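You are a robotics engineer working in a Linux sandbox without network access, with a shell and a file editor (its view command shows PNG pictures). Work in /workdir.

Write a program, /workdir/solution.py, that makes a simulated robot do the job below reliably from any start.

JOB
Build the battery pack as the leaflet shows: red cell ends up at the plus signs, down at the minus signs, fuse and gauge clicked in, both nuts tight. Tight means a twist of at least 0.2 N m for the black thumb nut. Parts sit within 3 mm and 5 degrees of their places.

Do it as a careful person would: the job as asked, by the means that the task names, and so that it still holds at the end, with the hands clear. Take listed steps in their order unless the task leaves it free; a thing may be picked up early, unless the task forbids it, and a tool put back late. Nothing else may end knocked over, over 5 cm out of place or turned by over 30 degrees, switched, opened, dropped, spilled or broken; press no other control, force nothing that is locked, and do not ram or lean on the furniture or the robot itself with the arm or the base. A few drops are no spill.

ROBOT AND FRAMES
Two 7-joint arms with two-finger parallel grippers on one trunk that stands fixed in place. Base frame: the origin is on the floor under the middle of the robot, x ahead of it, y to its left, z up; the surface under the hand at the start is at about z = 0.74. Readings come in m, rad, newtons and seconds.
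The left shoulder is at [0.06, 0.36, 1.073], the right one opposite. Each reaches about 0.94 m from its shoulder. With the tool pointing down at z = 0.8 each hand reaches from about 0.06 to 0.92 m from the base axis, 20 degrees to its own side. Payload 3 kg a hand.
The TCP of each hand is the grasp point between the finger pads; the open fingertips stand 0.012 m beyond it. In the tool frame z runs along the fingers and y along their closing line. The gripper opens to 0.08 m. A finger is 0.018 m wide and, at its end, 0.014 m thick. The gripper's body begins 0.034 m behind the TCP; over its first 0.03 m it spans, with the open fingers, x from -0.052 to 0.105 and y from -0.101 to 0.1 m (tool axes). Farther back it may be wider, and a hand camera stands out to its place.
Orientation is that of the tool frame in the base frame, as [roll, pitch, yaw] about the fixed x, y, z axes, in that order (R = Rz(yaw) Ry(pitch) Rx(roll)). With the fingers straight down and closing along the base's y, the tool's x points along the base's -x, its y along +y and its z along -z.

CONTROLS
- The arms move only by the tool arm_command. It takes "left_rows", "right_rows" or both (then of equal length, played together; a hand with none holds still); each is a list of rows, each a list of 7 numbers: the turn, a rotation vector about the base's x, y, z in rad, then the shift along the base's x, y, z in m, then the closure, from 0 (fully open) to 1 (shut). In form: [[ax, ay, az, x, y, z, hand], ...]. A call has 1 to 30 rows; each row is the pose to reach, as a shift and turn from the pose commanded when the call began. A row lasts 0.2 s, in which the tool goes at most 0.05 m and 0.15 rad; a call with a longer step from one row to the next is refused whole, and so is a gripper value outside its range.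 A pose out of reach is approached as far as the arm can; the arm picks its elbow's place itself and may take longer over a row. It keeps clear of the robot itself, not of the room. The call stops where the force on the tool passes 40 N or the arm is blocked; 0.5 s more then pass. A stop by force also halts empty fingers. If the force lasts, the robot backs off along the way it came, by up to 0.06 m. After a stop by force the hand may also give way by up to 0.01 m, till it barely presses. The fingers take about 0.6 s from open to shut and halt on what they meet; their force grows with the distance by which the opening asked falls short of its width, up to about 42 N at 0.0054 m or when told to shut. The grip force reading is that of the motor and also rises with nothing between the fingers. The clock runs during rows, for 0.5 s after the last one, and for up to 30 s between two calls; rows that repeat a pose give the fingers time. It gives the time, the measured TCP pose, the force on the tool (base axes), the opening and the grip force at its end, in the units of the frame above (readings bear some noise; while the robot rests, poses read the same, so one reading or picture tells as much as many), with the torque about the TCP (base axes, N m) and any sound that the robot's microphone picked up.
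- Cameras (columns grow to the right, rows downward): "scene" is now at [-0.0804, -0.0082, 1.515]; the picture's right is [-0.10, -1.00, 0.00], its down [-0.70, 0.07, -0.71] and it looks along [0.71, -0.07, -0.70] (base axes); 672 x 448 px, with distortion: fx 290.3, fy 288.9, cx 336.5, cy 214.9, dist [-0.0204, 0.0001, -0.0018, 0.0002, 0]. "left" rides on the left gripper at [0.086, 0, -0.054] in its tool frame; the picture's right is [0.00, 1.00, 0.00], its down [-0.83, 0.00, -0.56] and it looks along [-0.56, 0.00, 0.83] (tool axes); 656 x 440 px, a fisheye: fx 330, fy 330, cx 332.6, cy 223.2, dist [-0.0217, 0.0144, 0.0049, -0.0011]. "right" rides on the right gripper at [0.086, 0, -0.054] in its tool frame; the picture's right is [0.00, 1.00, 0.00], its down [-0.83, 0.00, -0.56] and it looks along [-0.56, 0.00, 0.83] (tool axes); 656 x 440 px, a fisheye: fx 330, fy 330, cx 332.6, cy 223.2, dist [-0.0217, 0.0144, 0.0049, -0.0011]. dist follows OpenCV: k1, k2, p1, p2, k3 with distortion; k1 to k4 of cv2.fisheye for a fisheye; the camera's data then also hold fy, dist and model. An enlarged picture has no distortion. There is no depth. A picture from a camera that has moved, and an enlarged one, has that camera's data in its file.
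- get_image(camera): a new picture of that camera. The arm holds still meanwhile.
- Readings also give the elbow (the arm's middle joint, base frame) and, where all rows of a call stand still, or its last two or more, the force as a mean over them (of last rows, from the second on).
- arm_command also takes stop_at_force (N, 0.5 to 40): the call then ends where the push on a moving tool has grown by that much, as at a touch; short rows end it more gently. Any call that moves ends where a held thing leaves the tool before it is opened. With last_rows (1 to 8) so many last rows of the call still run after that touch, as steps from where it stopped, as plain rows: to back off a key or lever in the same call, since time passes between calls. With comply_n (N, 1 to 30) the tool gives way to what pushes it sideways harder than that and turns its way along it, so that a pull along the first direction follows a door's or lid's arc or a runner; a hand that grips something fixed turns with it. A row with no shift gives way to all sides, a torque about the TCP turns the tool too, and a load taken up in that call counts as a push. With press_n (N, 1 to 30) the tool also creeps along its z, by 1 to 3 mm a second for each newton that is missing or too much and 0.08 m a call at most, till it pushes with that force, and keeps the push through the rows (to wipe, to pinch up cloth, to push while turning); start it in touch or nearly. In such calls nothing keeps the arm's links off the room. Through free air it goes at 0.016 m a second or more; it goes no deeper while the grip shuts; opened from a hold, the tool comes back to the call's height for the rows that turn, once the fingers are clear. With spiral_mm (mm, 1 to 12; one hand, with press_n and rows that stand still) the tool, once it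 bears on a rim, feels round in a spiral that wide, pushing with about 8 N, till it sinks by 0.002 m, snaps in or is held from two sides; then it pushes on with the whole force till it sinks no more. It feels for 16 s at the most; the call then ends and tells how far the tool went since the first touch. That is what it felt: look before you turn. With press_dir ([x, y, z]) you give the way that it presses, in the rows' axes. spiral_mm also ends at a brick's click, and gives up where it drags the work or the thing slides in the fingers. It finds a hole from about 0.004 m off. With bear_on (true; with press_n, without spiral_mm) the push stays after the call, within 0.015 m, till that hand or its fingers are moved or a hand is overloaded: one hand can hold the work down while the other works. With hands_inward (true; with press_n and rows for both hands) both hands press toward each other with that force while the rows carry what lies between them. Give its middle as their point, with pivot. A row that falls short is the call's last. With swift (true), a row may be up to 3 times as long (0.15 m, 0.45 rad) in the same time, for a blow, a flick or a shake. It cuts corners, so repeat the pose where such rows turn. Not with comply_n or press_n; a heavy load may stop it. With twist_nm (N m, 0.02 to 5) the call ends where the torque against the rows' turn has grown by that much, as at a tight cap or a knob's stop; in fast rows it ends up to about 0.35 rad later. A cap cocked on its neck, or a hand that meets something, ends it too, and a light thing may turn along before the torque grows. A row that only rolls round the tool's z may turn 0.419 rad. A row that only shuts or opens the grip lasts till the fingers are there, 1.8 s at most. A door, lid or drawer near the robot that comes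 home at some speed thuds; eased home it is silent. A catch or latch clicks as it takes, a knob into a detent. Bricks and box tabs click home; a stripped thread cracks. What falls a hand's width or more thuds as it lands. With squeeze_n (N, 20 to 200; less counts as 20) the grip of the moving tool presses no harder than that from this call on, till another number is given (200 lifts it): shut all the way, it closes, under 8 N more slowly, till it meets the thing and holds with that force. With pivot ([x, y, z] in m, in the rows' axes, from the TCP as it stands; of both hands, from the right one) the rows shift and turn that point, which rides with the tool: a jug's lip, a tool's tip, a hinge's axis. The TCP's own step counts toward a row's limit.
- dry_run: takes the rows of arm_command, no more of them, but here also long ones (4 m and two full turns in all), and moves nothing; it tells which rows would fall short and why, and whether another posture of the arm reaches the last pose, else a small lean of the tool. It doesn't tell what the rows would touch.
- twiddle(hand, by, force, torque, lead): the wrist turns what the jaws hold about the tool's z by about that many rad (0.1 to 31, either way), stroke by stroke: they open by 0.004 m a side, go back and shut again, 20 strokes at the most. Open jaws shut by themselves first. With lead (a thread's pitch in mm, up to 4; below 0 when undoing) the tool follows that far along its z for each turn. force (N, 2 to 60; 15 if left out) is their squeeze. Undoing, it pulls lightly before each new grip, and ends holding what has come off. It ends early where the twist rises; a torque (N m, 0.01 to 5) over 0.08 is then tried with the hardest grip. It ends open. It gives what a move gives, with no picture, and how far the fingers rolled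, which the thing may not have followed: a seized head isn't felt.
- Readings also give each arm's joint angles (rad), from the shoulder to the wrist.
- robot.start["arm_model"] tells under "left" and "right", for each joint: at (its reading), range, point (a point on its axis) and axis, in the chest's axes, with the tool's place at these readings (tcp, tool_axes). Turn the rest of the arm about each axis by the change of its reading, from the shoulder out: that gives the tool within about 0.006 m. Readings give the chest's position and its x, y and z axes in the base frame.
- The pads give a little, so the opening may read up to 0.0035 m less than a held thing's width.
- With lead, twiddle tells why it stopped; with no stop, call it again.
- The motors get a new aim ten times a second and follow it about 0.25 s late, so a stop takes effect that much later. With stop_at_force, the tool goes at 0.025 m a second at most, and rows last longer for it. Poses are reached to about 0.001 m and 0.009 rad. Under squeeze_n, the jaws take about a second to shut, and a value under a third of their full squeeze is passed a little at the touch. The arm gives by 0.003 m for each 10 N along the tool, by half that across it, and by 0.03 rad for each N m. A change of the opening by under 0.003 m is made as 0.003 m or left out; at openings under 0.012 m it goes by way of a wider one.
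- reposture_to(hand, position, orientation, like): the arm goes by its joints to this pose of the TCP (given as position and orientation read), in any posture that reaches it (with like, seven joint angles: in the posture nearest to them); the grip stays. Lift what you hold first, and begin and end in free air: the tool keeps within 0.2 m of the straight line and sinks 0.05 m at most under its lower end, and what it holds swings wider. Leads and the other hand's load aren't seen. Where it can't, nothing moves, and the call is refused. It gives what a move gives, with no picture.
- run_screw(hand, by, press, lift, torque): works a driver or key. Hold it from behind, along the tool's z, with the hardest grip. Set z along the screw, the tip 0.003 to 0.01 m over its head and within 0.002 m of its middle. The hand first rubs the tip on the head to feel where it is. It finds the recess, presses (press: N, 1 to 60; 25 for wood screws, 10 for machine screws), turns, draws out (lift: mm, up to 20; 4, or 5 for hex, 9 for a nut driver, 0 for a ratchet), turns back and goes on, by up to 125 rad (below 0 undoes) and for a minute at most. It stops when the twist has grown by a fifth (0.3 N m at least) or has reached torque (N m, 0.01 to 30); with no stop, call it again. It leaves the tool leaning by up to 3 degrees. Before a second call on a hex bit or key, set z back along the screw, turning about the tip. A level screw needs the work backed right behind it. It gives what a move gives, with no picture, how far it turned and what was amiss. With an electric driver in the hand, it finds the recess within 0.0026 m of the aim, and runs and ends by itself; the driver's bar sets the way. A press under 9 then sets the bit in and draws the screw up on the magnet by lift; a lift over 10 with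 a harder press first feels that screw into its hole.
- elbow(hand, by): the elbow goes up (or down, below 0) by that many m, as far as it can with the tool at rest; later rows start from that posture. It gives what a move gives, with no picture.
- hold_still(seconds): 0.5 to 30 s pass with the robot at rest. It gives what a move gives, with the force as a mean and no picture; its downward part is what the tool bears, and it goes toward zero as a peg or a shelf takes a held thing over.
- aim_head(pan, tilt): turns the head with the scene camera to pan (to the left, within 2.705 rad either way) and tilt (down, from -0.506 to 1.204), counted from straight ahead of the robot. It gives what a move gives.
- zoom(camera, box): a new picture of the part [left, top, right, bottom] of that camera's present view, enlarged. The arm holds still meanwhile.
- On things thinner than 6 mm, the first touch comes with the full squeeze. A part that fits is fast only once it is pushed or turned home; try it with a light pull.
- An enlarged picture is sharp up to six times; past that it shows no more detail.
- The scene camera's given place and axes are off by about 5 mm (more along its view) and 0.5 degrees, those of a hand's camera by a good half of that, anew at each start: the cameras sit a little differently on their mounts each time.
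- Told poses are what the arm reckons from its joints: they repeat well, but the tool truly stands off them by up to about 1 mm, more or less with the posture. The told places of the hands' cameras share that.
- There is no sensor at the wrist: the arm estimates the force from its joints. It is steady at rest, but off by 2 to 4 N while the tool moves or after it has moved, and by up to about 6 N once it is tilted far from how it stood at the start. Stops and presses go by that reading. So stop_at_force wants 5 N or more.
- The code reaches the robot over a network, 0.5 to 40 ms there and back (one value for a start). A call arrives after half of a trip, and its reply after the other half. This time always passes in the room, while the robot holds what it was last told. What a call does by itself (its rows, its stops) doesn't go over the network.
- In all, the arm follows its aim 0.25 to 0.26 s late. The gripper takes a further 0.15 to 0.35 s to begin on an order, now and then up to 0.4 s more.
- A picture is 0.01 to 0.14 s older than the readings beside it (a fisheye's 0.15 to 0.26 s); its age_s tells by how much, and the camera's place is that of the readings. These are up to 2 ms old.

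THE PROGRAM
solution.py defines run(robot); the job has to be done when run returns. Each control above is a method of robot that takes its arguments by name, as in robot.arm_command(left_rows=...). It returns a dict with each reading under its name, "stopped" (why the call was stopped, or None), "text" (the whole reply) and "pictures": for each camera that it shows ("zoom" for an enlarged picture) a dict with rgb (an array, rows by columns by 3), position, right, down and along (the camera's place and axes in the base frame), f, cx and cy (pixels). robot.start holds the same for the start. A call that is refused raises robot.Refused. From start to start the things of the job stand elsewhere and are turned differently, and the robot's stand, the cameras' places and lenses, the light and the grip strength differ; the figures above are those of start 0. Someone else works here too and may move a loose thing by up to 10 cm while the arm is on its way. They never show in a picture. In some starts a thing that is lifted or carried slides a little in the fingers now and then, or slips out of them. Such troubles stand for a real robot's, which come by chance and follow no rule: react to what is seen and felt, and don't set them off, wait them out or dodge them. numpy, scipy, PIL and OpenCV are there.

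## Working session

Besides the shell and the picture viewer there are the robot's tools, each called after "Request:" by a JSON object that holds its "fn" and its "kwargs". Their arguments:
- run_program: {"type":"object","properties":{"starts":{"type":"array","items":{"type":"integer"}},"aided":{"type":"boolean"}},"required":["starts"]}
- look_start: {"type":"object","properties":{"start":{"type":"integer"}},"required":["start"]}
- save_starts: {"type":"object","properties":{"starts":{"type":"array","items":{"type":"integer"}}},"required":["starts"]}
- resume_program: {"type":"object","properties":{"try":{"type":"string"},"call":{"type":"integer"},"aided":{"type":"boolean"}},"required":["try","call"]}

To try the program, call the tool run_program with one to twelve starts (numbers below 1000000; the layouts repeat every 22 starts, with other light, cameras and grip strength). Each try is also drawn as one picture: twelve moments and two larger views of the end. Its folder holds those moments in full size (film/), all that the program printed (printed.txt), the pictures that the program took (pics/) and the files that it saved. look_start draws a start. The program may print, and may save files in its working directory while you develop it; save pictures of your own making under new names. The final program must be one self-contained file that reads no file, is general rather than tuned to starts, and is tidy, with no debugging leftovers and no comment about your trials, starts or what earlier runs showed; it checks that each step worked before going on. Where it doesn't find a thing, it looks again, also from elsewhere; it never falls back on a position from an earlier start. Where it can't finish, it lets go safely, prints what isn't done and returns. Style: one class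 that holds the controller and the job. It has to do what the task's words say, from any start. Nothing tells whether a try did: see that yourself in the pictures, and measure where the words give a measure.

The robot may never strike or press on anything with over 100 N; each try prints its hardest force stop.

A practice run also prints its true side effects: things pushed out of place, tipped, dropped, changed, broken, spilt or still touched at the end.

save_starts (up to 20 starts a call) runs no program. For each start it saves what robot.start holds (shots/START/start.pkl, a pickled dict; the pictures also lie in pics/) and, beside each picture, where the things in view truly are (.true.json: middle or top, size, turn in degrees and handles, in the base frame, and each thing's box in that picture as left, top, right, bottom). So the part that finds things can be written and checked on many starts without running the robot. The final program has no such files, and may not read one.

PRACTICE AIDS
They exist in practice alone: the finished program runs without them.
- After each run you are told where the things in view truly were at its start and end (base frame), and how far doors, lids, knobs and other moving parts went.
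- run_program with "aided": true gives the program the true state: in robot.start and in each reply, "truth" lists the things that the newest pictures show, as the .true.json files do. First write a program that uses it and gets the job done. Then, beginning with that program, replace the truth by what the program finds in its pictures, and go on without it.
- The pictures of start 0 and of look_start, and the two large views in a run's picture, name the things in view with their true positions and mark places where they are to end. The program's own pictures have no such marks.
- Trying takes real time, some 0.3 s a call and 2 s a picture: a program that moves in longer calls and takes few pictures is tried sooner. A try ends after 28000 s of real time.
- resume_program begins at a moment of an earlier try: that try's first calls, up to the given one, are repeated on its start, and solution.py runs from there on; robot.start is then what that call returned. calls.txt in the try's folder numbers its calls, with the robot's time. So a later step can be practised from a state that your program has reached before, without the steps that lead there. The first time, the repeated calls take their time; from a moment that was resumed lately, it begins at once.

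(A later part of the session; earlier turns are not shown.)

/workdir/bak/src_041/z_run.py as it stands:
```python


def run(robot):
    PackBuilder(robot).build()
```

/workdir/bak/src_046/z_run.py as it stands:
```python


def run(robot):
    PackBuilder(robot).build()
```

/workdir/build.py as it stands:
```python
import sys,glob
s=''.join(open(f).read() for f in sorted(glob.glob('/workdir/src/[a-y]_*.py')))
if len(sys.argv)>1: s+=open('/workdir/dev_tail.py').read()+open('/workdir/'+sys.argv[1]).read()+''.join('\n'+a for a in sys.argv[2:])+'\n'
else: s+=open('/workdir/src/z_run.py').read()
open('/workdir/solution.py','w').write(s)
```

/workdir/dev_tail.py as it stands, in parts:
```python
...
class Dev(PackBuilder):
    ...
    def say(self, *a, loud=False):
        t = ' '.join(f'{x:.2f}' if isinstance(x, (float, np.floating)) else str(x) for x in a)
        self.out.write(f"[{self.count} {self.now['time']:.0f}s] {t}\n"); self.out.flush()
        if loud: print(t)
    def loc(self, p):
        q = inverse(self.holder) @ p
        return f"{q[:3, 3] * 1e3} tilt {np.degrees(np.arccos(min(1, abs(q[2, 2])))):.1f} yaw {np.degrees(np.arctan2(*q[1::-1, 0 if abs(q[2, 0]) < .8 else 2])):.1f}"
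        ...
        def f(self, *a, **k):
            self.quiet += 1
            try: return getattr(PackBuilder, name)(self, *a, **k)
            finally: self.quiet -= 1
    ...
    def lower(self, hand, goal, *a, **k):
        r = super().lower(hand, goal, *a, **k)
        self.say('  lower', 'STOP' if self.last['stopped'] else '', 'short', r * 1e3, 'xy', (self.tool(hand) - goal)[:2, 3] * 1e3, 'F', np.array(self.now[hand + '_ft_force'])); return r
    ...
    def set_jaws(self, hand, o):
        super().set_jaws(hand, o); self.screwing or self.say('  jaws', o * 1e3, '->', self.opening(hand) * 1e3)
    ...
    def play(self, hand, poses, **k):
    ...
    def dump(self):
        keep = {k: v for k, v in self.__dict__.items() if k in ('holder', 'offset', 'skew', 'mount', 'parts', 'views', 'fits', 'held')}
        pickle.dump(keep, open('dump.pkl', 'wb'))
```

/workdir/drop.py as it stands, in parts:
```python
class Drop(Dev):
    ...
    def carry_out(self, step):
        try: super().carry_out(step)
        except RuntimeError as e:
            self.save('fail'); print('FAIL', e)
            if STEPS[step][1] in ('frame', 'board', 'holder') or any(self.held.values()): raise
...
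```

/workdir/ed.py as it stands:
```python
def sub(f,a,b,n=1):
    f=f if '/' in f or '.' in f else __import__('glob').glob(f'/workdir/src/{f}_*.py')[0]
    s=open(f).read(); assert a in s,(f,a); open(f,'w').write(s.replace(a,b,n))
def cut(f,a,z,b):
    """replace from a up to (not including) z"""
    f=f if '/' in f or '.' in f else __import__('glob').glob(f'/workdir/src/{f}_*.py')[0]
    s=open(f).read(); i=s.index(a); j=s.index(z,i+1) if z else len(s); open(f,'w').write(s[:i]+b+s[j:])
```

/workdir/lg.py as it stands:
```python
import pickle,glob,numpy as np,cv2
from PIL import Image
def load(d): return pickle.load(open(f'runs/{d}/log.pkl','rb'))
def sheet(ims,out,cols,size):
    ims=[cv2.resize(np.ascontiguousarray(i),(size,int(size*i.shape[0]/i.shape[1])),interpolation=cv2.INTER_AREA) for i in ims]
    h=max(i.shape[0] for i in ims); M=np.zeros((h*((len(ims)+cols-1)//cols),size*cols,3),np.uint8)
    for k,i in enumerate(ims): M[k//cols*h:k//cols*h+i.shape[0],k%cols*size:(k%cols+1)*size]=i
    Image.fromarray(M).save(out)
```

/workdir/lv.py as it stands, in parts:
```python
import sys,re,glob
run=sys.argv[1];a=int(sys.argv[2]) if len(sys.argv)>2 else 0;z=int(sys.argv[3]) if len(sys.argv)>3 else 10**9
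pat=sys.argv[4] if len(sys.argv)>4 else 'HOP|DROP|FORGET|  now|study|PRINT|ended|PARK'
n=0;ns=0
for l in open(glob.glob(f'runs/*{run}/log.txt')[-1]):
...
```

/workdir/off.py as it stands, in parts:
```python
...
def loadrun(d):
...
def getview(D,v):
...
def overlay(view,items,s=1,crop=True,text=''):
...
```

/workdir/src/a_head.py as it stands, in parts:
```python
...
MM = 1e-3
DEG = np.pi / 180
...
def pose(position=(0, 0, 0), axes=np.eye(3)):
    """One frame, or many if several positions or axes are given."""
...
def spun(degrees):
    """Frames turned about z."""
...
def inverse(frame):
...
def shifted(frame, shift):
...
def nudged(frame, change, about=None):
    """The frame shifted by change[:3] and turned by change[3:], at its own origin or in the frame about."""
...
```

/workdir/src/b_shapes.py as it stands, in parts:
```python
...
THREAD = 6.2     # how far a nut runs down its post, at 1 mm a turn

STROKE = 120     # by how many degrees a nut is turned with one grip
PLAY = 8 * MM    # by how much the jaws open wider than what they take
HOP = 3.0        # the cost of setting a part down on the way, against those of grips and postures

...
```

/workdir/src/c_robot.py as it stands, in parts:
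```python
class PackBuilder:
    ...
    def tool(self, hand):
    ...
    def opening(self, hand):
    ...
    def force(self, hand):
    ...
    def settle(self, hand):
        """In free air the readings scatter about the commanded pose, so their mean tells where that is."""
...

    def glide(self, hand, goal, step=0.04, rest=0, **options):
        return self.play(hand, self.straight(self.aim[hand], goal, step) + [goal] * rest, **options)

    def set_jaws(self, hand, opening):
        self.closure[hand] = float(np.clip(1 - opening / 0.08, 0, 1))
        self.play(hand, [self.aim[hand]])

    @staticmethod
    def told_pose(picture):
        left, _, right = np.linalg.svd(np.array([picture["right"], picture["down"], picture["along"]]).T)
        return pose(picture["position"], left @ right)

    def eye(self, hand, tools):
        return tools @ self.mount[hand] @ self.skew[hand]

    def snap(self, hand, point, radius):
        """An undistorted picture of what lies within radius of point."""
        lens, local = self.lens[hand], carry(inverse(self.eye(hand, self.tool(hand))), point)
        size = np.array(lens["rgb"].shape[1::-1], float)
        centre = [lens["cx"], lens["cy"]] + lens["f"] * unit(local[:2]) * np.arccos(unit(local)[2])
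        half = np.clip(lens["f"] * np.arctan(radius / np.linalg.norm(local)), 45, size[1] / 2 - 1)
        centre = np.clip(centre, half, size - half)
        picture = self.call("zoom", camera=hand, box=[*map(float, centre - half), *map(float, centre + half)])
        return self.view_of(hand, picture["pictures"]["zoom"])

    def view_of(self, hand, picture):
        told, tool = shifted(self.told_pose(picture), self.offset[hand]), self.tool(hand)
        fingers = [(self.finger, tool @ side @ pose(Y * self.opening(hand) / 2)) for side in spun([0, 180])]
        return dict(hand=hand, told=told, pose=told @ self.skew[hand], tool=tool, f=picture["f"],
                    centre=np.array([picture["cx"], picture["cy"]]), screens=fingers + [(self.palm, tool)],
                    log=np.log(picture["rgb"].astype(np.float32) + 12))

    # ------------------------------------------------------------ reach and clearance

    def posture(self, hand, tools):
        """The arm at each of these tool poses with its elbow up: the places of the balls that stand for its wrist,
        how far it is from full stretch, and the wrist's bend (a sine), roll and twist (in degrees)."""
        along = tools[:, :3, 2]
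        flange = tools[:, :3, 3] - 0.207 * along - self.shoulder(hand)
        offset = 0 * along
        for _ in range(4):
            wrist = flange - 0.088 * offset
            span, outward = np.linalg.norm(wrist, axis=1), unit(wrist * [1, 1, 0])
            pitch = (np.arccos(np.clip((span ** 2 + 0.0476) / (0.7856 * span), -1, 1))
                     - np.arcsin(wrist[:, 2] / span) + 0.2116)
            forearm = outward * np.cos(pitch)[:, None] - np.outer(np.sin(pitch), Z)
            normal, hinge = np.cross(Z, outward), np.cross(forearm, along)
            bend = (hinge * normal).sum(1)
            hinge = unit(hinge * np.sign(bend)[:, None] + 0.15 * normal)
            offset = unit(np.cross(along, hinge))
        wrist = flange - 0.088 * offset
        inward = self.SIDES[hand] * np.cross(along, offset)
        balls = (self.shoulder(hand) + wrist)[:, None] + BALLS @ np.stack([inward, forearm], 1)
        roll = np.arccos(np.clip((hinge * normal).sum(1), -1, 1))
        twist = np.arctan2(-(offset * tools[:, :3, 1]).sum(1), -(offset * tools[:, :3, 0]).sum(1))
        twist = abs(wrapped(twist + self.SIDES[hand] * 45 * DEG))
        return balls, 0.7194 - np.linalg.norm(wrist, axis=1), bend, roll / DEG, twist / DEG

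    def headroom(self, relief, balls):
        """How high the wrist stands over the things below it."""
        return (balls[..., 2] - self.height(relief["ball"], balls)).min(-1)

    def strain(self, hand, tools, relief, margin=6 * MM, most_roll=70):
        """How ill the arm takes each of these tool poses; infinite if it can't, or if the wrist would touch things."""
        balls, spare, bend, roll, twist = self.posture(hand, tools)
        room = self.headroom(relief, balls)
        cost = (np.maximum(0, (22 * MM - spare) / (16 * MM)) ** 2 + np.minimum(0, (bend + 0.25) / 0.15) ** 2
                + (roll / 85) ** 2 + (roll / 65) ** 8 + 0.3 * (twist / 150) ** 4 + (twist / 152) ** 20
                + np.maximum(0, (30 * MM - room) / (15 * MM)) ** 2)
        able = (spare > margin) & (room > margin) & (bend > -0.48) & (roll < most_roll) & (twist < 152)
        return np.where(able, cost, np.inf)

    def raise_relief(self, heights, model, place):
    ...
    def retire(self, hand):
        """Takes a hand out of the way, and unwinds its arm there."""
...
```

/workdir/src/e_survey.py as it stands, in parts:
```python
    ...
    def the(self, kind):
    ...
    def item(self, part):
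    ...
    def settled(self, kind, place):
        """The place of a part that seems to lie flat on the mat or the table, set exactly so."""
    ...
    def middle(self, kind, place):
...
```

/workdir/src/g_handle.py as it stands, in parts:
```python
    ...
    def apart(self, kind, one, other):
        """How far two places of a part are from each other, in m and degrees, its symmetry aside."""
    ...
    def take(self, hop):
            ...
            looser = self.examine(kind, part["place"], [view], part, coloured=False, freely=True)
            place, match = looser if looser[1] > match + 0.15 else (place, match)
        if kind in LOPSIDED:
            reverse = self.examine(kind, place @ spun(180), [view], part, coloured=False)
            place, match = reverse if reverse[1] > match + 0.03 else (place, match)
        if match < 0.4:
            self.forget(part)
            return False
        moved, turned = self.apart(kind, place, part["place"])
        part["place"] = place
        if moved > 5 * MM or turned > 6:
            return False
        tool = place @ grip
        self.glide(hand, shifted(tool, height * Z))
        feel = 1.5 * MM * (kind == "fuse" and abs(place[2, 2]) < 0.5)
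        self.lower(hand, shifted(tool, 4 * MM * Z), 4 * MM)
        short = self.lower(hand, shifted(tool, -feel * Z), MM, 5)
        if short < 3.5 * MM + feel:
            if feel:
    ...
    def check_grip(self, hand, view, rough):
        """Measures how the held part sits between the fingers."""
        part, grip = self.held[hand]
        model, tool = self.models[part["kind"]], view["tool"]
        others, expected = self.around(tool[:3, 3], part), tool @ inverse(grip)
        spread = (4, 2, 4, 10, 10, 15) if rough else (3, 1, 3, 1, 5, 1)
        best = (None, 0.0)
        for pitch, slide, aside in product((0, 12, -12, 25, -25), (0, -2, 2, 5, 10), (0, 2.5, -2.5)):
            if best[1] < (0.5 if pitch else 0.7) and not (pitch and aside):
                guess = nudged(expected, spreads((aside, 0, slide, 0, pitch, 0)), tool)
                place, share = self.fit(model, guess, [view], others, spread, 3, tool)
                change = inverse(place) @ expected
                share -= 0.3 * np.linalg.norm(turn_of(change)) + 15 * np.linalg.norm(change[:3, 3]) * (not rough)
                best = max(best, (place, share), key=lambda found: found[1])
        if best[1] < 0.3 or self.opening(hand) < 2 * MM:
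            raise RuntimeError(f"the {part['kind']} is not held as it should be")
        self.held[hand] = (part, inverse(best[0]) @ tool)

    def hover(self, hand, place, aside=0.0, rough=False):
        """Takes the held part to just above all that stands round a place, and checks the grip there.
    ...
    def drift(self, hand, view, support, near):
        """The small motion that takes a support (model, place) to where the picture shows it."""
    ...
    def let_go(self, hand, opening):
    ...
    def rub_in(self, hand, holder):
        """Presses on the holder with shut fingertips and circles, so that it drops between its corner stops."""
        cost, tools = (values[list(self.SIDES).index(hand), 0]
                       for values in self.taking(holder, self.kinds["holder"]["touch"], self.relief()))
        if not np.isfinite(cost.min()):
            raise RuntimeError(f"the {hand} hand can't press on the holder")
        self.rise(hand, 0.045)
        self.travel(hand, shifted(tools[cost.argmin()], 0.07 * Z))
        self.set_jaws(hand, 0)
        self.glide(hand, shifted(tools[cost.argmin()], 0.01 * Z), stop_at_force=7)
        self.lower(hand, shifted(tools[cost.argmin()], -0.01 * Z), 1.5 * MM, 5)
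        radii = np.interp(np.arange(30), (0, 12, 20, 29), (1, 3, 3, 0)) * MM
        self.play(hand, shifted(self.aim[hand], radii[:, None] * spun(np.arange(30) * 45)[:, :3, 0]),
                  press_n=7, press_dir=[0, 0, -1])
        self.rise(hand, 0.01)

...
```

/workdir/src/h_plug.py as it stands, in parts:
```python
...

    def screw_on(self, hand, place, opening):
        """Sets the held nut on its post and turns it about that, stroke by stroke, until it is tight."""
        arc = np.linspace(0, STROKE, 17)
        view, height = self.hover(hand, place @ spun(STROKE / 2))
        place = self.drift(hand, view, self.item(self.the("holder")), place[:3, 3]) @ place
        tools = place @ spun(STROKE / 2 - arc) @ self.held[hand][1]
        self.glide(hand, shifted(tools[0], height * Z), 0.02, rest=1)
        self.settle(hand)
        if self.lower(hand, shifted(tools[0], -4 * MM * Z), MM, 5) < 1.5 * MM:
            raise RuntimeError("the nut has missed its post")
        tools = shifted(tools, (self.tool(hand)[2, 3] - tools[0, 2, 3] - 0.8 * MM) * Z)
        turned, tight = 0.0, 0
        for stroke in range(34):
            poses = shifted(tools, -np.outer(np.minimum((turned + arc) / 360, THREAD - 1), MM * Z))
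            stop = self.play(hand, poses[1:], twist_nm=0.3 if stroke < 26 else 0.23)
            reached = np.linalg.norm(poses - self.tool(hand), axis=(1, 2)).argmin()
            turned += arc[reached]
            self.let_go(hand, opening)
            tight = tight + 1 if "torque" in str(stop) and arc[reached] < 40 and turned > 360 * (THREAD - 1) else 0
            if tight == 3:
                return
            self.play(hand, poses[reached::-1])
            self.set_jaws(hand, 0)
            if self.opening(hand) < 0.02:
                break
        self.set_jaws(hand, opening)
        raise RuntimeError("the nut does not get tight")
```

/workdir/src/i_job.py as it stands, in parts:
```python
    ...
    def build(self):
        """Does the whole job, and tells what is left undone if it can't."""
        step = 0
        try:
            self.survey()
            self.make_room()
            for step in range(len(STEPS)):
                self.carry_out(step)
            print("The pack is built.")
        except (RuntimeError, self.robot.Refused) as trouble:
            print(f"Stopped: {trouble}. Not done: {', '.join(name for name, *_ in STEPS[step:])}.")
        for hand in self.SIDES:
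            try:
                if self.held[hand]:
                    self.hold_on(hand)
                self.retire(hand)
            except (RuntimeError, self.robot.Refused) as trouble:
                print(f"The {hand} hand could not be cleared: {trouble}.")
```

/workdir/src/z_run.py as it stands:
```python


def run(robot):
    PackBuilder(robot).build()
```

```bash
cd /workdir; cat > e_1.py <<'EOF'
from ed import *
cut('h', '''    def screw_on(self, hand, place, opening):''', None, '''    @staticmethod
    def helix(tools, turned):
        """The poses of a stroke that begins when the nut has gone so many degrees down its thread."""
        return shifted(tools, -np.outer(np.clip((turned + ARC) / 360, 0, THREAD - 1), MM * Z))

    def start_nut(self, hand, place):
        """Sets the held nut on its post; returns the tool's poses for a stroke about that."""
        view, height = self.hover(hand, place @ spun(ARC[-1] / 2))
        place = self.drift(hand, view, self.item(self.the("holder")), place[:3, 3]) @ place
        tools = place @ spun(ARC[-1] / 2 - ARC) @ self.held[hand][1]
        self.glide(hand, shifted(tools[0], height * Z), 0.02, rest=1)
        self.settle(hand)
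        for _ in range(2):
            above = self.lower(hand, shifted(tools[0], -4 * MM * Z), MM, 5) - 4 * MM
            if above < MM:
                break
        if above < -2.5 * MM:
            raise RuntimeError("the nut has missed its post")
        return shifted(tools, (above - 0.8 * MM) * Z)

    def screw_on(self, hand, place, opening):
        """Turns the held nut onto its post, stroke by stroke, until it is tight; one that binds is taken off."""
        nut, tools = self.held[hand][0], self.start_nut(hand, place)
        turned, stalls = 0.0, 0
        for stroke in range(34):
            poses = self.helix(tools, turned)
            stop = self.play(hand, poses[1:], twist_nm=0.3 if stroke < 26 else 0.23)
            reached = np.linalg.norm(poses - self.tool(hand), axis=(1, 2)).argmin()
            turned += ARC[reached]
            self.let_go(hand, opening)
            stalls = stalls + 1 if "torque" in str(stop) and ARC[reached] < 40 else 0
            if stalls == 3:
                break
            self.play(hand, poses[reached::-1])
            self.set_jaws(hand, 0)
            if self.opening(hand) < 0.02:
                self.set_jaws(hand, opening)
                raise RuntimeError("the nut has fallen off its post")
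        if stalls < 3 or turned < 360 * (THREAD - 1):
            self.unscrew(hand, nut, tools, turned, opening)
            raise RuntimeError("the nut did not run down its thread")

    def unscrew(self, hand, nut, tools, turned, opening):
        """Turns a nut back, with a light pull after each stroke, until it comes off in the fingers."""
        grip = inverse(shifted(nut["place"], min(turned / 360, THREAD - 1) * MM * Z)) @ tools[0]
        for _ in range(24):
            turned -= ARC[-1]
            poses = self.helix(tools, turned)
            self.set_jaws(hand, opening)
            self.play(hand, poses[np.linalg.norm(poses - self.tool(hand), axis=(1, 2)).argmin():])
            self.set_jaws(hand, 0)
            self.play(hand, poses[-2::-1])
            if not self.glide(hand, shifted(poses[0], 0.012 * Z), MM, stop_at_force=6):
                self.held[hand] = (nut, grip)
                return
        self.set_jaws(hand, opening)
        nut["stuck"] = True
''')
sub('b', '''STROKE = 120     # by how many degrees a nut is turned with one grip
''', '''STROKE = 120     # by how many degrees a nut is turned with one grip
ARC = np.linspace(0, STROKE, 17)
''')
sub('h', 'place @ spun(ARC[-1] / 2))', 'place @ spun(STROKE / 2))')
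sub('h', 'spun(ARC[-1] / 2 - ARC)', 'spun(STROKE / 2 - ARC)')
sub('h', 'turned -= ARC[-1]', 'turned -= STROKE')
EOF
python e_1.py; cat ed.py; cat drop.py
```

```text
def sub(f,a,b,n=1):
    f=f if '/' in f or '.' in f else __import__('glob').glob(f'/workdir/src/{f}_*.py')[0]
    s=open(f).read(); assert a in s,(f,a); open(f,'w').write(s.replace(a,b,n))
def cut(f,a,z,b):
    """replace from a up to (not including) z"""
    f=f if '/' in f or '.' in f else __import__('glob').glob(f'/workdir/src/{f}_*.py')[0]
    s=open(f).read(); i=s.index(a); j=s.index(z,i+1) if z else len(s); open(f,'w').write(s[:i]+b+s[j:])
class Drop(Dev):
    drops = 0; parking = False; RATES = dict(cell=0.2, holder=0); MOST = 10
    def follow(self, hand, poses):
        if self.held[hand] and not self.parking and self.drops < self.MOST and len(poses) > 4 and self.fresh:
            self.fresh = False; kind = self.held[hand][0]['kind']
            if self.rng.random() < self.RATES.get(kind, 0.35):
                self.drops += 1
                k = int(self.rng.integers(1, min(5, len(poses) - 3)) if self.rng.random() < 0.5 else self.rng.integers(1, len(poses) - 3))
                rows = self.rows(hand, poses[:k + 3]) if k < 27 else None
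                if rows:
                    for r in rows[max(0, k - 1):]: r[6] = float(max(0, 1 - (self.opening(hand) + 0.012) / 0.08))
                    self.call('arm_command', **{hand + '_rows': rows}); self.aim[hand] = self.tool(hand)
                    self.say('DROP', kind, k, 'of', len(poses), 'at', self.loc(poses[k] @ inverse(self.held[hand][1])))
                    self.play(hand, [self.aim[hand]] * 2); self.play(hand, [self.aim[hand]] * 2)
                    raise RuntimeError(f'dropped {kind}')
        super().follow(hand, poses)
    def take(self, hop):
        self.fresh = True; return super().take(hop)
    def carry_out(self, step):
        try: super().carry_out(step)
        except RuntimeError as e:
            self.save('fail'); print('FAIL', e)
            if STEPS[step][1] in ('frame', 'board', 'holder') or any(self.held.values()): raise
def run(robot):
    b = Drop(robot); b.rng = np.random.default_rng(int(robot.start['pictures']['left']['rgb'].sum()))
    say = b.say; b.say = lambda *a, loud=False: say(*a)
    try:
        b.build()
    except Exception:
        print(traceback.format_exc()[-1200:])
    b.save('end'); b.dump(); print('real', int(time.time() - b.t0), 'sim', int(b.now['time']), 'calls', b.count, 'room', b.least_room, 'offset', b.offset['left'] * 1e3)
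```

```bash
cd /workdir; cat > e_1.py <<'EOF'
from ed import *
cut('h', '''    def screw_on(self, hand, place, opening):''', None, '''    def regrip(self, hand, poses, opening):
        """Opens the jaws round a nut, goes along the poses and shuts them on it again."""
        self.let_go(hand, opening)
        self.play(hand, poses)
        self.set_jaws(hand, 0)
        if self.opening(hand) < 0.02:
            self.set_jaws(hand, opening)
            raise RuntimeError("the nut has fallen off its post")

    def progress(self, hand, poses):
        return np.linalg.norm(poses - self.tool(hand), axis=(1, 2)).argmin()

    def screw_on(self, hand, place, opening):
        """Turns the held nut onto its post, stroke by stroke, until it is tight; one that binds is taken off."""
        tools = self.start_nut(hand, place)
        held, turned, stalls = self.held[hand], 0.0, 0
        for stroke in range(34):
            poses = self.helix(tools, turned)
            stop = self.play(hand, poses[1:], twist_nm=0.3 if stroke < 26 else 0.23)
            reached = self.progress(hand, poses)
            turned += ARC[reached]
            stalls = stalls + 1 if "torque" in str(stop) and ARC[reached] < 40 else 0
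            if stalls == 3:
                break
            self.regrip(hand, poses[reached::-1], opening)
        if stalls < 3 or turned < 360 * (THREAD - 1):
            self.unscrew(hand, tools, turned, opening)
            self.held[hand] = held
            raise RuntimeError("the nut did not run down its thread")

    def unscrew(self, hand, tools, turned, opening):
        """Turns a nut back, with a light pull after each stroke, until it comes off in the fingers."""
        for stroke in range(1, 25):
            poses = self.helix(tools, min(turned, 360 * THREAD) - stroke * STROKE)
            self.regrip(hand, poses[self.progress(hand, poses):], opening)
            self.play(hand, poses[-2::-1])
            if not self.glide(hand, shifted(tools[0], 0.012 * Z), MM, stop_at_force=6):
                return
        self.set_jaws(hand, opening)
        raise TimeoutError("a nut is stuck on its post")
''')
sub('i', '''        except (RuntimeError, self.robot.Refused) as trouble:
            print(f"Stopped''', '''        except (RuntimeError, TimeoutError, self.robot.Refused) as trouble:
            print(f"Stopped''')
sub('g', '''        spread = (4, 2, 4, 10, 10, 15) if rough else (3, 1, 3, 1, 5, 1)
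        best = (None, 0.0)
        for pitch, slide, aside in product((0, 12, -12, 25, -25), (0, -2, 2, 5, 10), (0, 2.5, -2.5)):
''', '''        spread, pitches = (4, 2, 4, 10, 10, 15) if rough else (3, 1, 3, 1, 5, 1), (0, 12, -12, 25, -25)
        if part["kind"] == "nut" and not rough:
            spread, pitches = (3, 1, 3, 0.05, 0.05, 0.05), (0,)
        best = (None, 0.0)
        for pitch, slide, aside in product(pitches, (0, -2, 2, 5, 10), (0, 2.5, -2.5)):
''')
sub('g', '''        moved, turned = self.apart(kind, place, part["place"])
        part["place"] = place
''', '''        moved, turned = self.apart(kind, place, part["place"])
        part["place"] = place = self.settled(kind, place) if kind == "nut" else place
''')
sub('g', '''                  press_n=7, press_dir=[0, 0, -1])''', '''                  press_n=7, press_dir=[0, 0, -1], stop_at_force=15)''')
EOF
python e_1.py; cat > w1.py <<'EOF'
class Tilt(Dev):
    tilts = [3.6]
    def check_grip(self, hand, *a):
        super().check_grip(hand, *a)
        if self.tilts:
            part, grip = self.held[hand]; t = self.tilts.pop(0); tool = self.tool(hand); place = tool @ inverse(grip)
            place = nudged(place, np.append(0 * X, tool[:3, 1] * t * DEG), pose(self.middle('nut', place)))
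            self.held[hand] = (part, inverse(place) @ tool)
    def unscrew(self, *a):
        self.say('UNSCREW', a[2]); self.un = True
        try: super().unscrew(*a)
        finally: self.un = False
    un = False
    def glide(self, hand, *a, **k):
        r = super().glide(hand, *a, **k)
        if self.un: self.say('   pull', bool(r), self.loc(self.tool(hand)), self.force(hand), self.opening(hand) * 1e3)
        return r
def run(robot):
    b = Tilt(robot, '/workdir/runs/046_start70/state846.pkl'); say = b.say; b.say = lambda *a, loud=False: say(*a, loud='elbow' not in a[0] and 'reply' not in a[0] and 'fit' not in a[0])
    try:
        b.carry_out(9)
    except Exception:
        print(traceback.format_exc()[-1200:])
    b.retire('right'); b.dump()
EOF
python build.py w1.py
```

```text
(no output)
```

Request:
{"fn": "resume_program", "kwargs": {"try": "046_start70", "call": 846}}

```text
start 70: the program ran to its end; ended at 2090 s after 449 calls; force stops 1, the hardest at 40 N; side effects: none; picture: runs/047_start70/film.png
truly, at the start (base frame, m): pack cell middle [0.663, 0.242, 0.78], turned -137.0 degrees; pack cell middle [0.7, 0.181, 0.78], turned -90.0 degrees; pack cell middle [0.7, 0.127, 0.78], turned -90.0 degrees; pack cell middle [0.655, 0.046, 0.78], turned -78.0 degrees; pack cell middle [0.762, 0.235, 0.78], turned -90.0 degrees; pack cell middle [0.789, 0.185, 0.78], turned -86.0 degrees; pack cell middle [0.796, 0.148, 0.78], turned 97.0 degrees; pack cell middle [0.762, 0.073, 0.78], turned -90.0 degrees; cell frame middle [0.884, 0.157, 0.758], turned -120.0 degrees; link plate middle [0.73, 0.003, 0.753], turned -139.0 degrees; link plate middle [0.908, -0.114, 0.753], turned -23.0 degrees; protection board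 middle [0.68, -0.326, 0.763], turned -61.0 degrees; pack hood middle [0.922, -0.368, 0.764], turned -6.0 degrees; pack fuse middle [0.822, -0.313, 0.751], turned 72.0 degrees; gauge module middle [0.746, -0.485, 0.754], turned 158.0 degrees; black thumb nut middle [0.843, -0.442, 0.756], turned 25.0 degrees
truly, at the end (base frame, m): pack cell middle [0.754, -0.058, 0.789], turned 159.0 degrees; pack cell middle [0.695, -0.101, 0.788], turned 137.0 degrees; pack cell middle [0.735, -0.073, 0.789], turned -154.0 degrees; pack cell middle [0.715, -0.087, 0.788], turned -111.0 degrees; pack cell middle [0.71, -0.12, 0.788], turned -177.0 degrees; pack cell middle [0.768, -0.078, 0.789], turned 92.0 degrees; pack cell middle [0.729, -0.106, 0.788], turned 48.0 degrees; pack cell middle [0.748, -0.092, 0.789], turned -154.0 degrees; cell frame middle [0.731, -0.09, 0.82], turned -143.0 degrees; link plate middle [0.751, -0.076, 0.826], turned -53.0 degrees; link plate middle [0.712, -0.104, 0.825], turned -53.0 degrees; protection board middle [0.731, -0.091, 0.838], turned -144.0 degrees; pack hood middle [0.731, -0.091, 0.844], turned -144.0 degrees; pack fuse middle [0.752, -0.063, 0.845], turned 36.0 degrees; gauge module middle [0.697, -0.102, 0.843], turned -144.0 degrees; black thumb nut middle [0.681, -0.128, 0.866], turned 41.0 degrees
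4]   locate v 1130 1134 0.08 [-60.5   1.4 115.1] tilt 1.9 yaw -20.6 off 0.50
[1134] FORGET nut [-60.5   2.  114.8] tilt 0.1 yaw -30.3
[1143]   study nut [ 53.2 -72.9  -0.4] tilt 3.0 yaw 119.4 0.23
[1151]   study nut [ 38.8 -97.2  15. ] tilt 4.4 yaw -73.5 0.25
[1151]   study nut [107.7 200.5  23.3] tilt 0.0 yaw 90.0 0.00
[1162]   study nut [ -4.7 -66.3   2.6] tilt 5.8 yaw 104.8 0.19
[1170]   study nut [ -1.9 -76.9  16.8] tilt 79.7 yaw -48.7 0.26
[1178]   study nut [ 46.3 -93.   -0.4] tilt 4.1 yaw 100.1 0.27
[1188]   study nut [  36.4 -104.2    4.2] tilt 47.7 yaw 11.6 0.28
[1195]   study nut [-22.4 -76.8  -0.8] tilt 5.3 yaw 116.9 0.18
[1203]   study nut [  43.5 -105.1   -0.9] tilt 1.6 yaw 92.6 0.22
[1211]   study nut [164.1 -49.6  17.2] tilt 34.6 yaw -94.2 0.01
[1224]   study nut [   7.7 -156.3   -1. ] tilt 10.3 yaw 107.5 0.28
[1232]   study nut [  35.7 -126.8   -2.5] tilt 0.2 yaw 109.3 0.20
[1240]   study nut [   7.1 -156.     1.4] tilt 11.0 yaw 109.3 0.23
[1243]   study nut [103.6 205.9  34.3] tilt 0.0 yaw 90.0 0.00
[1254]   study nut [  43.2 -125.5   12. ] tilt 9.8 yaw 87.4 0.17
[1262]   study nut [ 71.4 -53.7   0.6] tilt 2.0 yaw 105.3 0.27
[1270]   study nut [  27.4 -144.8   11. ] tilt 1.9 yaw -84.5 0.29
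[1278]   study nut [   9.4 -144.4    8.2] tilt 56.5 yaw 34.0 0.28
[1292]          ~~~~~~~~~~^^^^^^^^^^^^^
  File "solution.py", line 1996, in study
    r = super().study(kind, place, *a); self.say('  study', kind, self.loc(r[0]), r[1]); return r
  File "solution.py", line 1146, in study
    views = [self.look(middle, facts["radius"] + 0.02, 0.2, (0.45, side, -1)) for side in (0.55, -0.55)]
             ~~~~~~~~~^^^^^^^^^^^^^^^^^^^^^^^^^^^^^^^^^^^^^^^^^^^^^^^^^^^^^^^
  File "solution.py", line 1138, in look
    view = None if self.held[hand] else self.look_from(hand, point, radius, distance, sight)
                                        ~~~~~~~~~~~~~~^^^^^^^^^^^^^^^^^^^^^^^^^^^^^^^^^^^^^^
  File "solution.py", line 732, in look_from
    self.travel(hand, tools[cost.argmin()], 0.08)
    ~~~~~~~~~~~^^^^^^^^^^^^^^^^^^^^^^^^^^^^^^^^^^
  File "solution.py", line 707, in travel
    self.follow(hand, poses)
    ~~~~~~~~~~~^^^^^^^^^^^^^
  File "solution.py", line 683, in follow
    raise RuntimeError(f"the {hand} hand was stopped on its way: {stop}")
RuntimeError: the right hand was stopped on its way: stopped in row 5 (right hand): the force on the tool passed its limit at 40 N (the readings are from after the stop); the commanded pose is now the measured one
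```

```bash
cd /workdir; python lv.py 047_start70 840 1135 . 1200 | grep -v "elbow\|    fit\|reply: the torque" | head -70
```

```text
[846] STATE 846 
PRINT STATE 846 
[846] HOP nut right goal cost 1.73 lean 30 30 from [418.4 -147.3 -8.] t0.0 y110.7 
PRINT HOP nut right goal cost 1.73 lean 30 30 from [418.4 -147.3 -8.] t0.0 y110.7 
[850] fit nut v 850 0.66 moved [0.5 1. 0.] [0. 0. 0.] 
[850] fit nut v 850 0.61 moved [0.6 0.7 0.7] [1.6 0.9 0.4] 
[852] lower short -0.25 xy [-0.3 0.1] F [0.9 0.5 -1.1] 
PRINT lower short -0.25 xy [-0.3 0.1] F [0.9 0.5 -1.1] 
[853] lower short -0.05 xy [-0.2 0.1] F [1.1 0. -1.3] 
PRINT lower short -0.05 xy [-0.2 0.1] F [1.1 0. -1.3] 
[854] jaws 0.00 -> 24.80 
PRINT jaws 0.00 -> 24.80 
[859] grip nut v 859 best 0.63 n 15 moved [-2.8 -0.3 1.4] [0. 0. 0.] 
PRINT grip nut v 859 best 0.63 n 15 moved [-2.8 -0.3 1.4] [0. 0. 0.] 
[859] fit holder v 859 0.98 moved [0.6 -0.1 -0.2] [-0. 0. -0.] 
[861] lower STOP short 8.40 xy [-0.1 0.7] F [-0.8 2.6 0.5] 
PRINT lower STOP short 8.40 xy [-0.1 0.7] F [-0.8 2.6 0.5] 
[862] lower STOP short 8.20 xy [-0.6 0.6] F [-0.5 2.7 1.5] 
PRINT lower STOP short 8.20 xy [-0.6 0.6] F [-0.5 2.7 1.5] 
[879] UNSCREW 247.50 
PRINT UNSCREW 247.50 
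[884] pull True [-57.3 1.4 138.6] t33.8 y-0.2 [-0.1 -0.5 -5.2] 24.80 
PRINT pull True [-57.3 1.4 138.6] t33.8 y-0.2 [-0.1 -0.5 -5.2] 24.80 
[889] pull False [-56.1 1. 149.] t33.9 y0.0 [-0.2 0.7 -2.8] 24.80 
PRINT pull False [-56.1 1. 149.] t33.9 y0.0 [-0.2 0.7 -2.8] 24.80 
[889] strokes 0.13(1,-2) 0.10(4,5) 0.16(2,0)!1 -0.05(3,-2)!6 0.16(2,0)!6 
PRINT strokes 0.13(1,-2) 0.10(4,5) 0.16(2,0)!1 -0.05(3,-2)!6 0.16(2,0)!6 
PRINT the nut did not run down its thread 
[890] PARK 
[895] lower STOP short 21.95 xy [0.3 -0.3] F [0.8 -0.2 -0.4] 
PRINT lower STOP short 21.95 xy [0.3 -0.3] F [0.8 -0.2 -0.4] 
[896] jaws 32.80 -> 32.60 
PRINT jaws 32.80 -> 32.60 
[897] jaws 32.60 -> 32.60 
PRINT jaws 32.60 -> 32.60 
[899] locate v 899 0.14 [-101.6 -127.8 5.3] t1.9 y50.5 off 2.51 
PRINT locate v 899 0.14 [-101.6 -127.8 5.3] t1.9 y50.5 off 2.51 
[907] locate v 901 907 0.53 [-98. -131.7 0.6] t1.5 y55.6 off 4.98 
PRINT locate v 901 907 0.53 [-98. -131.7 0.6] t1.5 y55.6 off 4.98 
[907] ended [-98. -131.5 0.] t0.0 y55.6 
PRINT ended [-98. -131.5 0.] t0.0 y55.6 
[907] STATE 907 
PRINT STATE 907 
[907] HOP nut right goal cost 1.65 lean 30 30 from [-98. -131.5 0.] t0.0 y55.6 
PRINT HOP nut right goal cost 1.65 lean 30 30 from [-98. -131.5 0.] t0.0 y55.6 
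[911] fit nut v 911 0.71 moved [0.4 0.2 -0.] [-0. 0. 0.6] 
[913] lower short -0.57 xy [0.2 -0.1] F [1. 0.3 -3.4] 
PRINT lower short -0.57 xy [0.2 -0.1] F [1. 0.3 -3.4] 
[914] lower short 0.23 xy [0.4 -0.2] F [1.1 0.1 -3.6] 
PRINT lower short 0.23 xy [0.4 -0.2] F [1.1 0.1 -3.6] 
[915] jaws 0.00 -> 24.80 
PRINT jaws 0.00 -> 24.80 
[920] grip nut v 920 best 0.62 n 15 moved [-3.5 0. 2.6] [-0. 0. -0.] 
PRINT grip nut v 920 best 0.62 n 15 moved [-3.5 0. 2.6] [-0. 0. -0.] 
[920] fit holder v 920 0.96 moved [0.7 0.4 -0.1] [0. 0. -0.] 
[922] lower STOP short 4.18 xy [-0.2 0.1] F [0.4 0.7 -0.4] 
PRINT lower STOP short 4.18 xy [-0.2 0.1] F [0.4 0.7 -0.4] 
[924] reply: None {'heard': 'thud'} 
[927] strokes 0.24(1,2) 
PRINT strokes 0.24(1,2) 
PRINT the nut has fallen off its post 
[929] locate v 929 0.23 [-63.7 0.8 116.2] t2.4 y18.8 off 1.83 
PRINT locate v 929 0.23 [-63.7 0.8 116.2] t2.4 y18.8 off 1.83 
[936] locate v 932 936 0.09 [-63.1 1.4 114.6] t2.8 y-1.2 off 2.01 
PRINT locate v 932 936 0.09 [-63.1 1.4 114.6] t2.8 y-1.2 off 2.01 
[936] FORGET nut [-62.3 1.2 116.2] t0.1 y-0.2 
[954] study nut [-118.5 -32.4 13.1] t89.8 y-31.3 0.57 
PRINT study nut [-118.5 -32.4 13.1] t89.8 y-31.3 0.57 
[954] now nut [-118.5 -32.4 12.6] t90.0 y-31.3  
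[954] ended [-62.3 1.2 116.2] t0.1 y-0.2 
```

View /workdir/runs/047_start70/film.png

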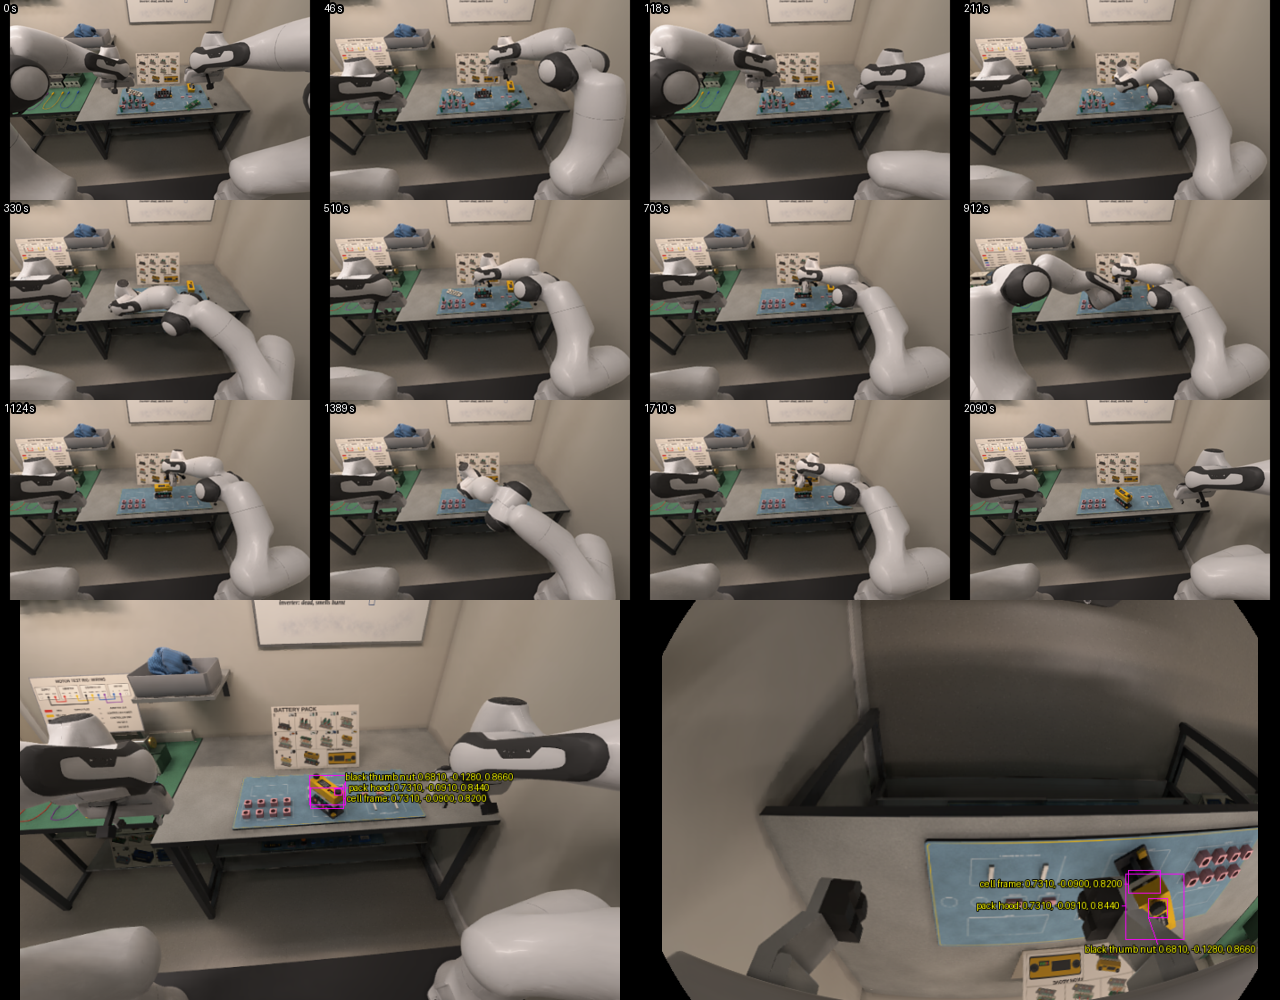

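```bash
cd /workdir; python lv.py 047_start70 954 1135 . 1200 | grep -v "elbow\|    fit\|reply: the torque\|^PRINT [a-zA-Z]* " | head -50; cat w7.py off.py
```

```text
[954] study nut [-118.5 -32.4 13.1] t89.8 y-31.3 0.57 
[954] now nut [-118.5 -32.4 12.6] t90.0 y-31.3  
[954] ended [-62.3 1.2 116.2] t0.1 y-0.2 
[954] STATE 954 
[954] HOP nut left stage rough cost 39.27 lean 15 0 from [-118.5 -32.4 12.6] t90.0 y-31.3 
[956] fit nut v 956 0.91 moved [0.7 -0.4 0.] [-0. 0. -0.8] 
[958] lower short 0.15 xy [0.1 0.3] F [2.1 1.1 -1.] 
[959] lower short 0.55 xy [0.3 0.2] F [3.9 -0.4 0.5] 
[960] jaws 0.00 -> 16.60 
[964] grip nut v 964 best 0.75 n 1 moved [-0.2 -0.9 0.3] [4. 5.3 5.5] 
[966] lower STOP short 3.62 xy [-0.3 0.3] F [1.3 1. 1.6] 
[967] jaws 24.30 -> 24.40 
[969] locate v 969 0.87 [-101.3 -121.5 12.9] t89.5 y-60.0 off 1.75 
[969] ended [-101.3 -121.5 12.9] t89.5 y-60.0 
[969] STATE 969 
[969] HOP nut right stage rough cost 13.80 lean 40 45 from [-101.3 -121.5 12.9] t89.5 y-60.0 
[978] fit nut v 978 0.36 moved [0.6 -0.3 -0.] [0. -0. -1.3] 
[978] fit nut v 978 0.63 moved [1. 0.7 -0.7] [11.2 5.7 0.6] 
[980] lower short -0.23 xy [-0.2 0.7] F [0.7 -1. -0.9] 
[981] lower short 0.27 xy [-0.6 0.3] F [-0.4 0.3 -0.9] 
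[982] jaws 0.00 -> 24.80 
[990] grip nut v 990 best 0.67 n 15 moved [-0.5 0.2 -1.3] [-0.4 -5.4 -0.4] 
[992] lower STOP short 4.69 xy [-0.3 0.] F [0.3 2.2 -0.4] 
[993] jaws 33.98 -> 33.70 
[995] locate v 995 0.61 [-93.2 -126.2 -0.5] t4.6 y42.5 off 1.86 
[995] ended [-92.7 -125.8 0.] t0.0 y42.5 
[995] STATE 995 
[995] HOP nut right goal cost 1.72 lean 30 30 from [-92.7 -125.8 0.] t0.0 y42.5 
[1001] fit nut v 1001 0.71 moved [0.6 0.1 0.] [-0. 0. 0.3] 
[1003] lower short -0.16 xy [0.1 -0.6] F [0.6 0.5 -1.2] 
[1004] lower short 0.14 xy [0.6 -0.8] F [0.4 0.6 -0.9] 
[1005] jaws 0.00 -> 24.80 
[1010] grip nut v 1010 best 0.66 n 15 moved [-3. 0.1 1.5] [0. 0. -0.] 
[1010] fit holder v 1010 0.93 moved [0.3 0.5 -0.1] [0. 0. -0.] 
[1012] lower STOP short 4.48 xy [0.2 -0.3] F [-0.1 -0.9 -0.3] 
[1125] strokes 0.14(3,-2) 0.14(1,-1) 0.07(2,3) 0.15(2,2) -0.02(2,1) 0.07(3,-2) 0.33(4,-0) 0.08(1,1) 0.08(3,-0) 0.09(2,2) 0.20(3,2)!6 0.00(2,2) 0.08(3,1)!5 -0.01(1,2) 0.05(1,1) 0.21(3,3) 0.08(2,-3)!6 0.16(3,4) 0.17(6,8) 0.14(1,-1)!83 0.17(2,1)!100 0.10(7,6) 0.06(2,-2)!70 -0.11(3,0)!19 0.01(3,-0)!38 0.23(3,1)!77 0.14(5,-1)!7 0.17(3,-0)!11 
[1127] locate v 1127 0.19 [-58.9 1.3 114.8] t1.4 y-19.2 off 1.87 
[1134] locate v 1130 1134 0.08 [-60.5 1.4 115.1] t1.9 y-20.6 off 0.50 
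[1134] FORGET nut [-60.5 2. 114.8] t0.1 y-30.3 
exec(open('off.py').read())
import re
ims=[]
for r in ['046_start66','046_start68','046_start70','046_start71','046_start75','040_start26']:
    D=loadrun(r)
    for n in map(int,re.findall(r'grip nut v (\d+)',open(D['dir']+'/log.txt').read())):
        v=getview(D,n);F=[f for f in D['fits'] if f['view']==[n] and f['kind']=='nut']
        ims.append(overlay(v,[('nut',F[0]['start'])],3,text=f'{r[-2:]}:{n}'))
sheet(ims[:9],'v/a.png',3,500)
import pickle,json,glob,time,sys
from PIL import Image
from lg import sheet
exec(''.join(open(f).read() for f in sorted(glob.glob('/workdir/src/[a-y]_*.py'))))
np.set_printoptions(precision=2,suppress=True,linewidth=170)
class R0: start=pickle.load(open('/workdir/shots/0/start.pkl','rb'))
b=PackBuilder(R0)
def loadrun(d):
    d=glob.glob('/workdir/runs/*'+d)[0] if not d.startswith('/') else d
    D=pickle.load(open(d+'/dump.pkl','rb'));D['dir']=d
    D['pics']=[(f[:-4]+'png',json.load(open(f))) for f in sorted(glob.glob(d+'/pics/*_zoom.json'))]
    return D
def getview(D,v):
    if isinstance(v,int): v=min(D['views'],key=lambda w:abs(w['number']-v))
    f=min(D['pics'],key=lambda p:np.linalg.norm(p[1]['position']-v['told'][:3,3])*1e3+abs(p[1]['f']-v['f'])+abs(p[1]['cx']-v['centre'][0])+abs(p[1]['cy']-v['centre'][1])+100*abs(p[1].get('age_s',0)-v.get('age',0)))[0]
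    rgb=np.array(Image.open(f).convert('RGB'))
    fingers=[(b.finger,v['tool']@side@pose(Y*v['width']/2)) for side in spun([0,180])]
    return dict(v,rgb=rgb,log=np.log(rgb.astype(np.float32)+12),screens=fingers+[(b.palm,v['tool'])])
def overlay(view,items,s=1,crop=True,text=''):
    im=cv2.resize((255*(view['rgb']/255.)**.75).astype(np.uint8),None,fx=s,fy=s,interpolation=cv2.INTER_CUBIC);U=[]
    for m,p,*o in items:
        l=b.outline(b.models[m] if isinstance(m,str) else m,p,view,*o)
        if len(l['point'])==0: continue
        b.seek_edges(view,l,2.5);U.append(l['pixel'])
        for u,f in zip(l['pixel'],l['found']):
            cv2.circle(im,tuple(np.round(((u+.5)*s-.5)*16).astype(int)),14,(0,255,0) if abs(f).min()<1.2 else (255,0,255),-1,cv2.LINE_AA,4)
    if crop and U:
        U=np.vstack(U)*s;c=(U.min(0)+U.max(0))/2;h=(U.max(0)-U.min(0)).max()/2+25
        im=cv2.getRectSubPix(im,(int(2*h),int(2*h)),tuple(map(float,c)))
    if text: cv2.putText(im,text,(4,int(im.shape[0]*.06)),0,im.shape[0]/600,(255,255,0),1+im.shape[0]//500)
    return im
def show(p): return f"{p[:3,3]*1e3} {turn_of(p)/DEG}"

def recal(D):
    """redo the calibration offline; returns the survey views"""
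    b.holder=D['holder'];b.skew={h:pose() for h in b.SIDES};b.leaflet=(b.models['foam'],pose());out=[]
    for hand in('right','left'):
        it=iter([v for v in D['views'][1:] if v['hand']==hand and 'tag' not in v][:4])
        def lf(*a):
            v=getview(D,next(it));v['pose']=v['told'];return v
        b.look_from=lf;b.calibrate(hand);out.append(f"{hand} {show(b.holder)} skew {show(b.skew[hand])}")
    V=[getview(D,v) for v in D['views'] if 'tag' in v]
    for v in V: v['pose']=v['told']@b.skew[v['hand']]
    return V,out
```

```bash
cd /workdir; cat > w7.py <<'EOF'
exec(open('off.py').read())
ims=[]
D=loadrun('047_start70')
for n in (859,920,1010):
    v=getview(D,n);F=[f for f in D['fits'] if f['view']==[n] and f['kind']=='nut']
    ims.append(overlay(v,[('nut',F[0]['start'])],3,text=f'{n} prior'))
    best=max(F,key=lambda f:f['share'])
    ims.append(overlay(v,[('nut',best['place'])],3,text=f'{n} fit'))
sheet(ims,'v/a.png',2,600)
EOF
python w7.py
```

```text
(no output)
```

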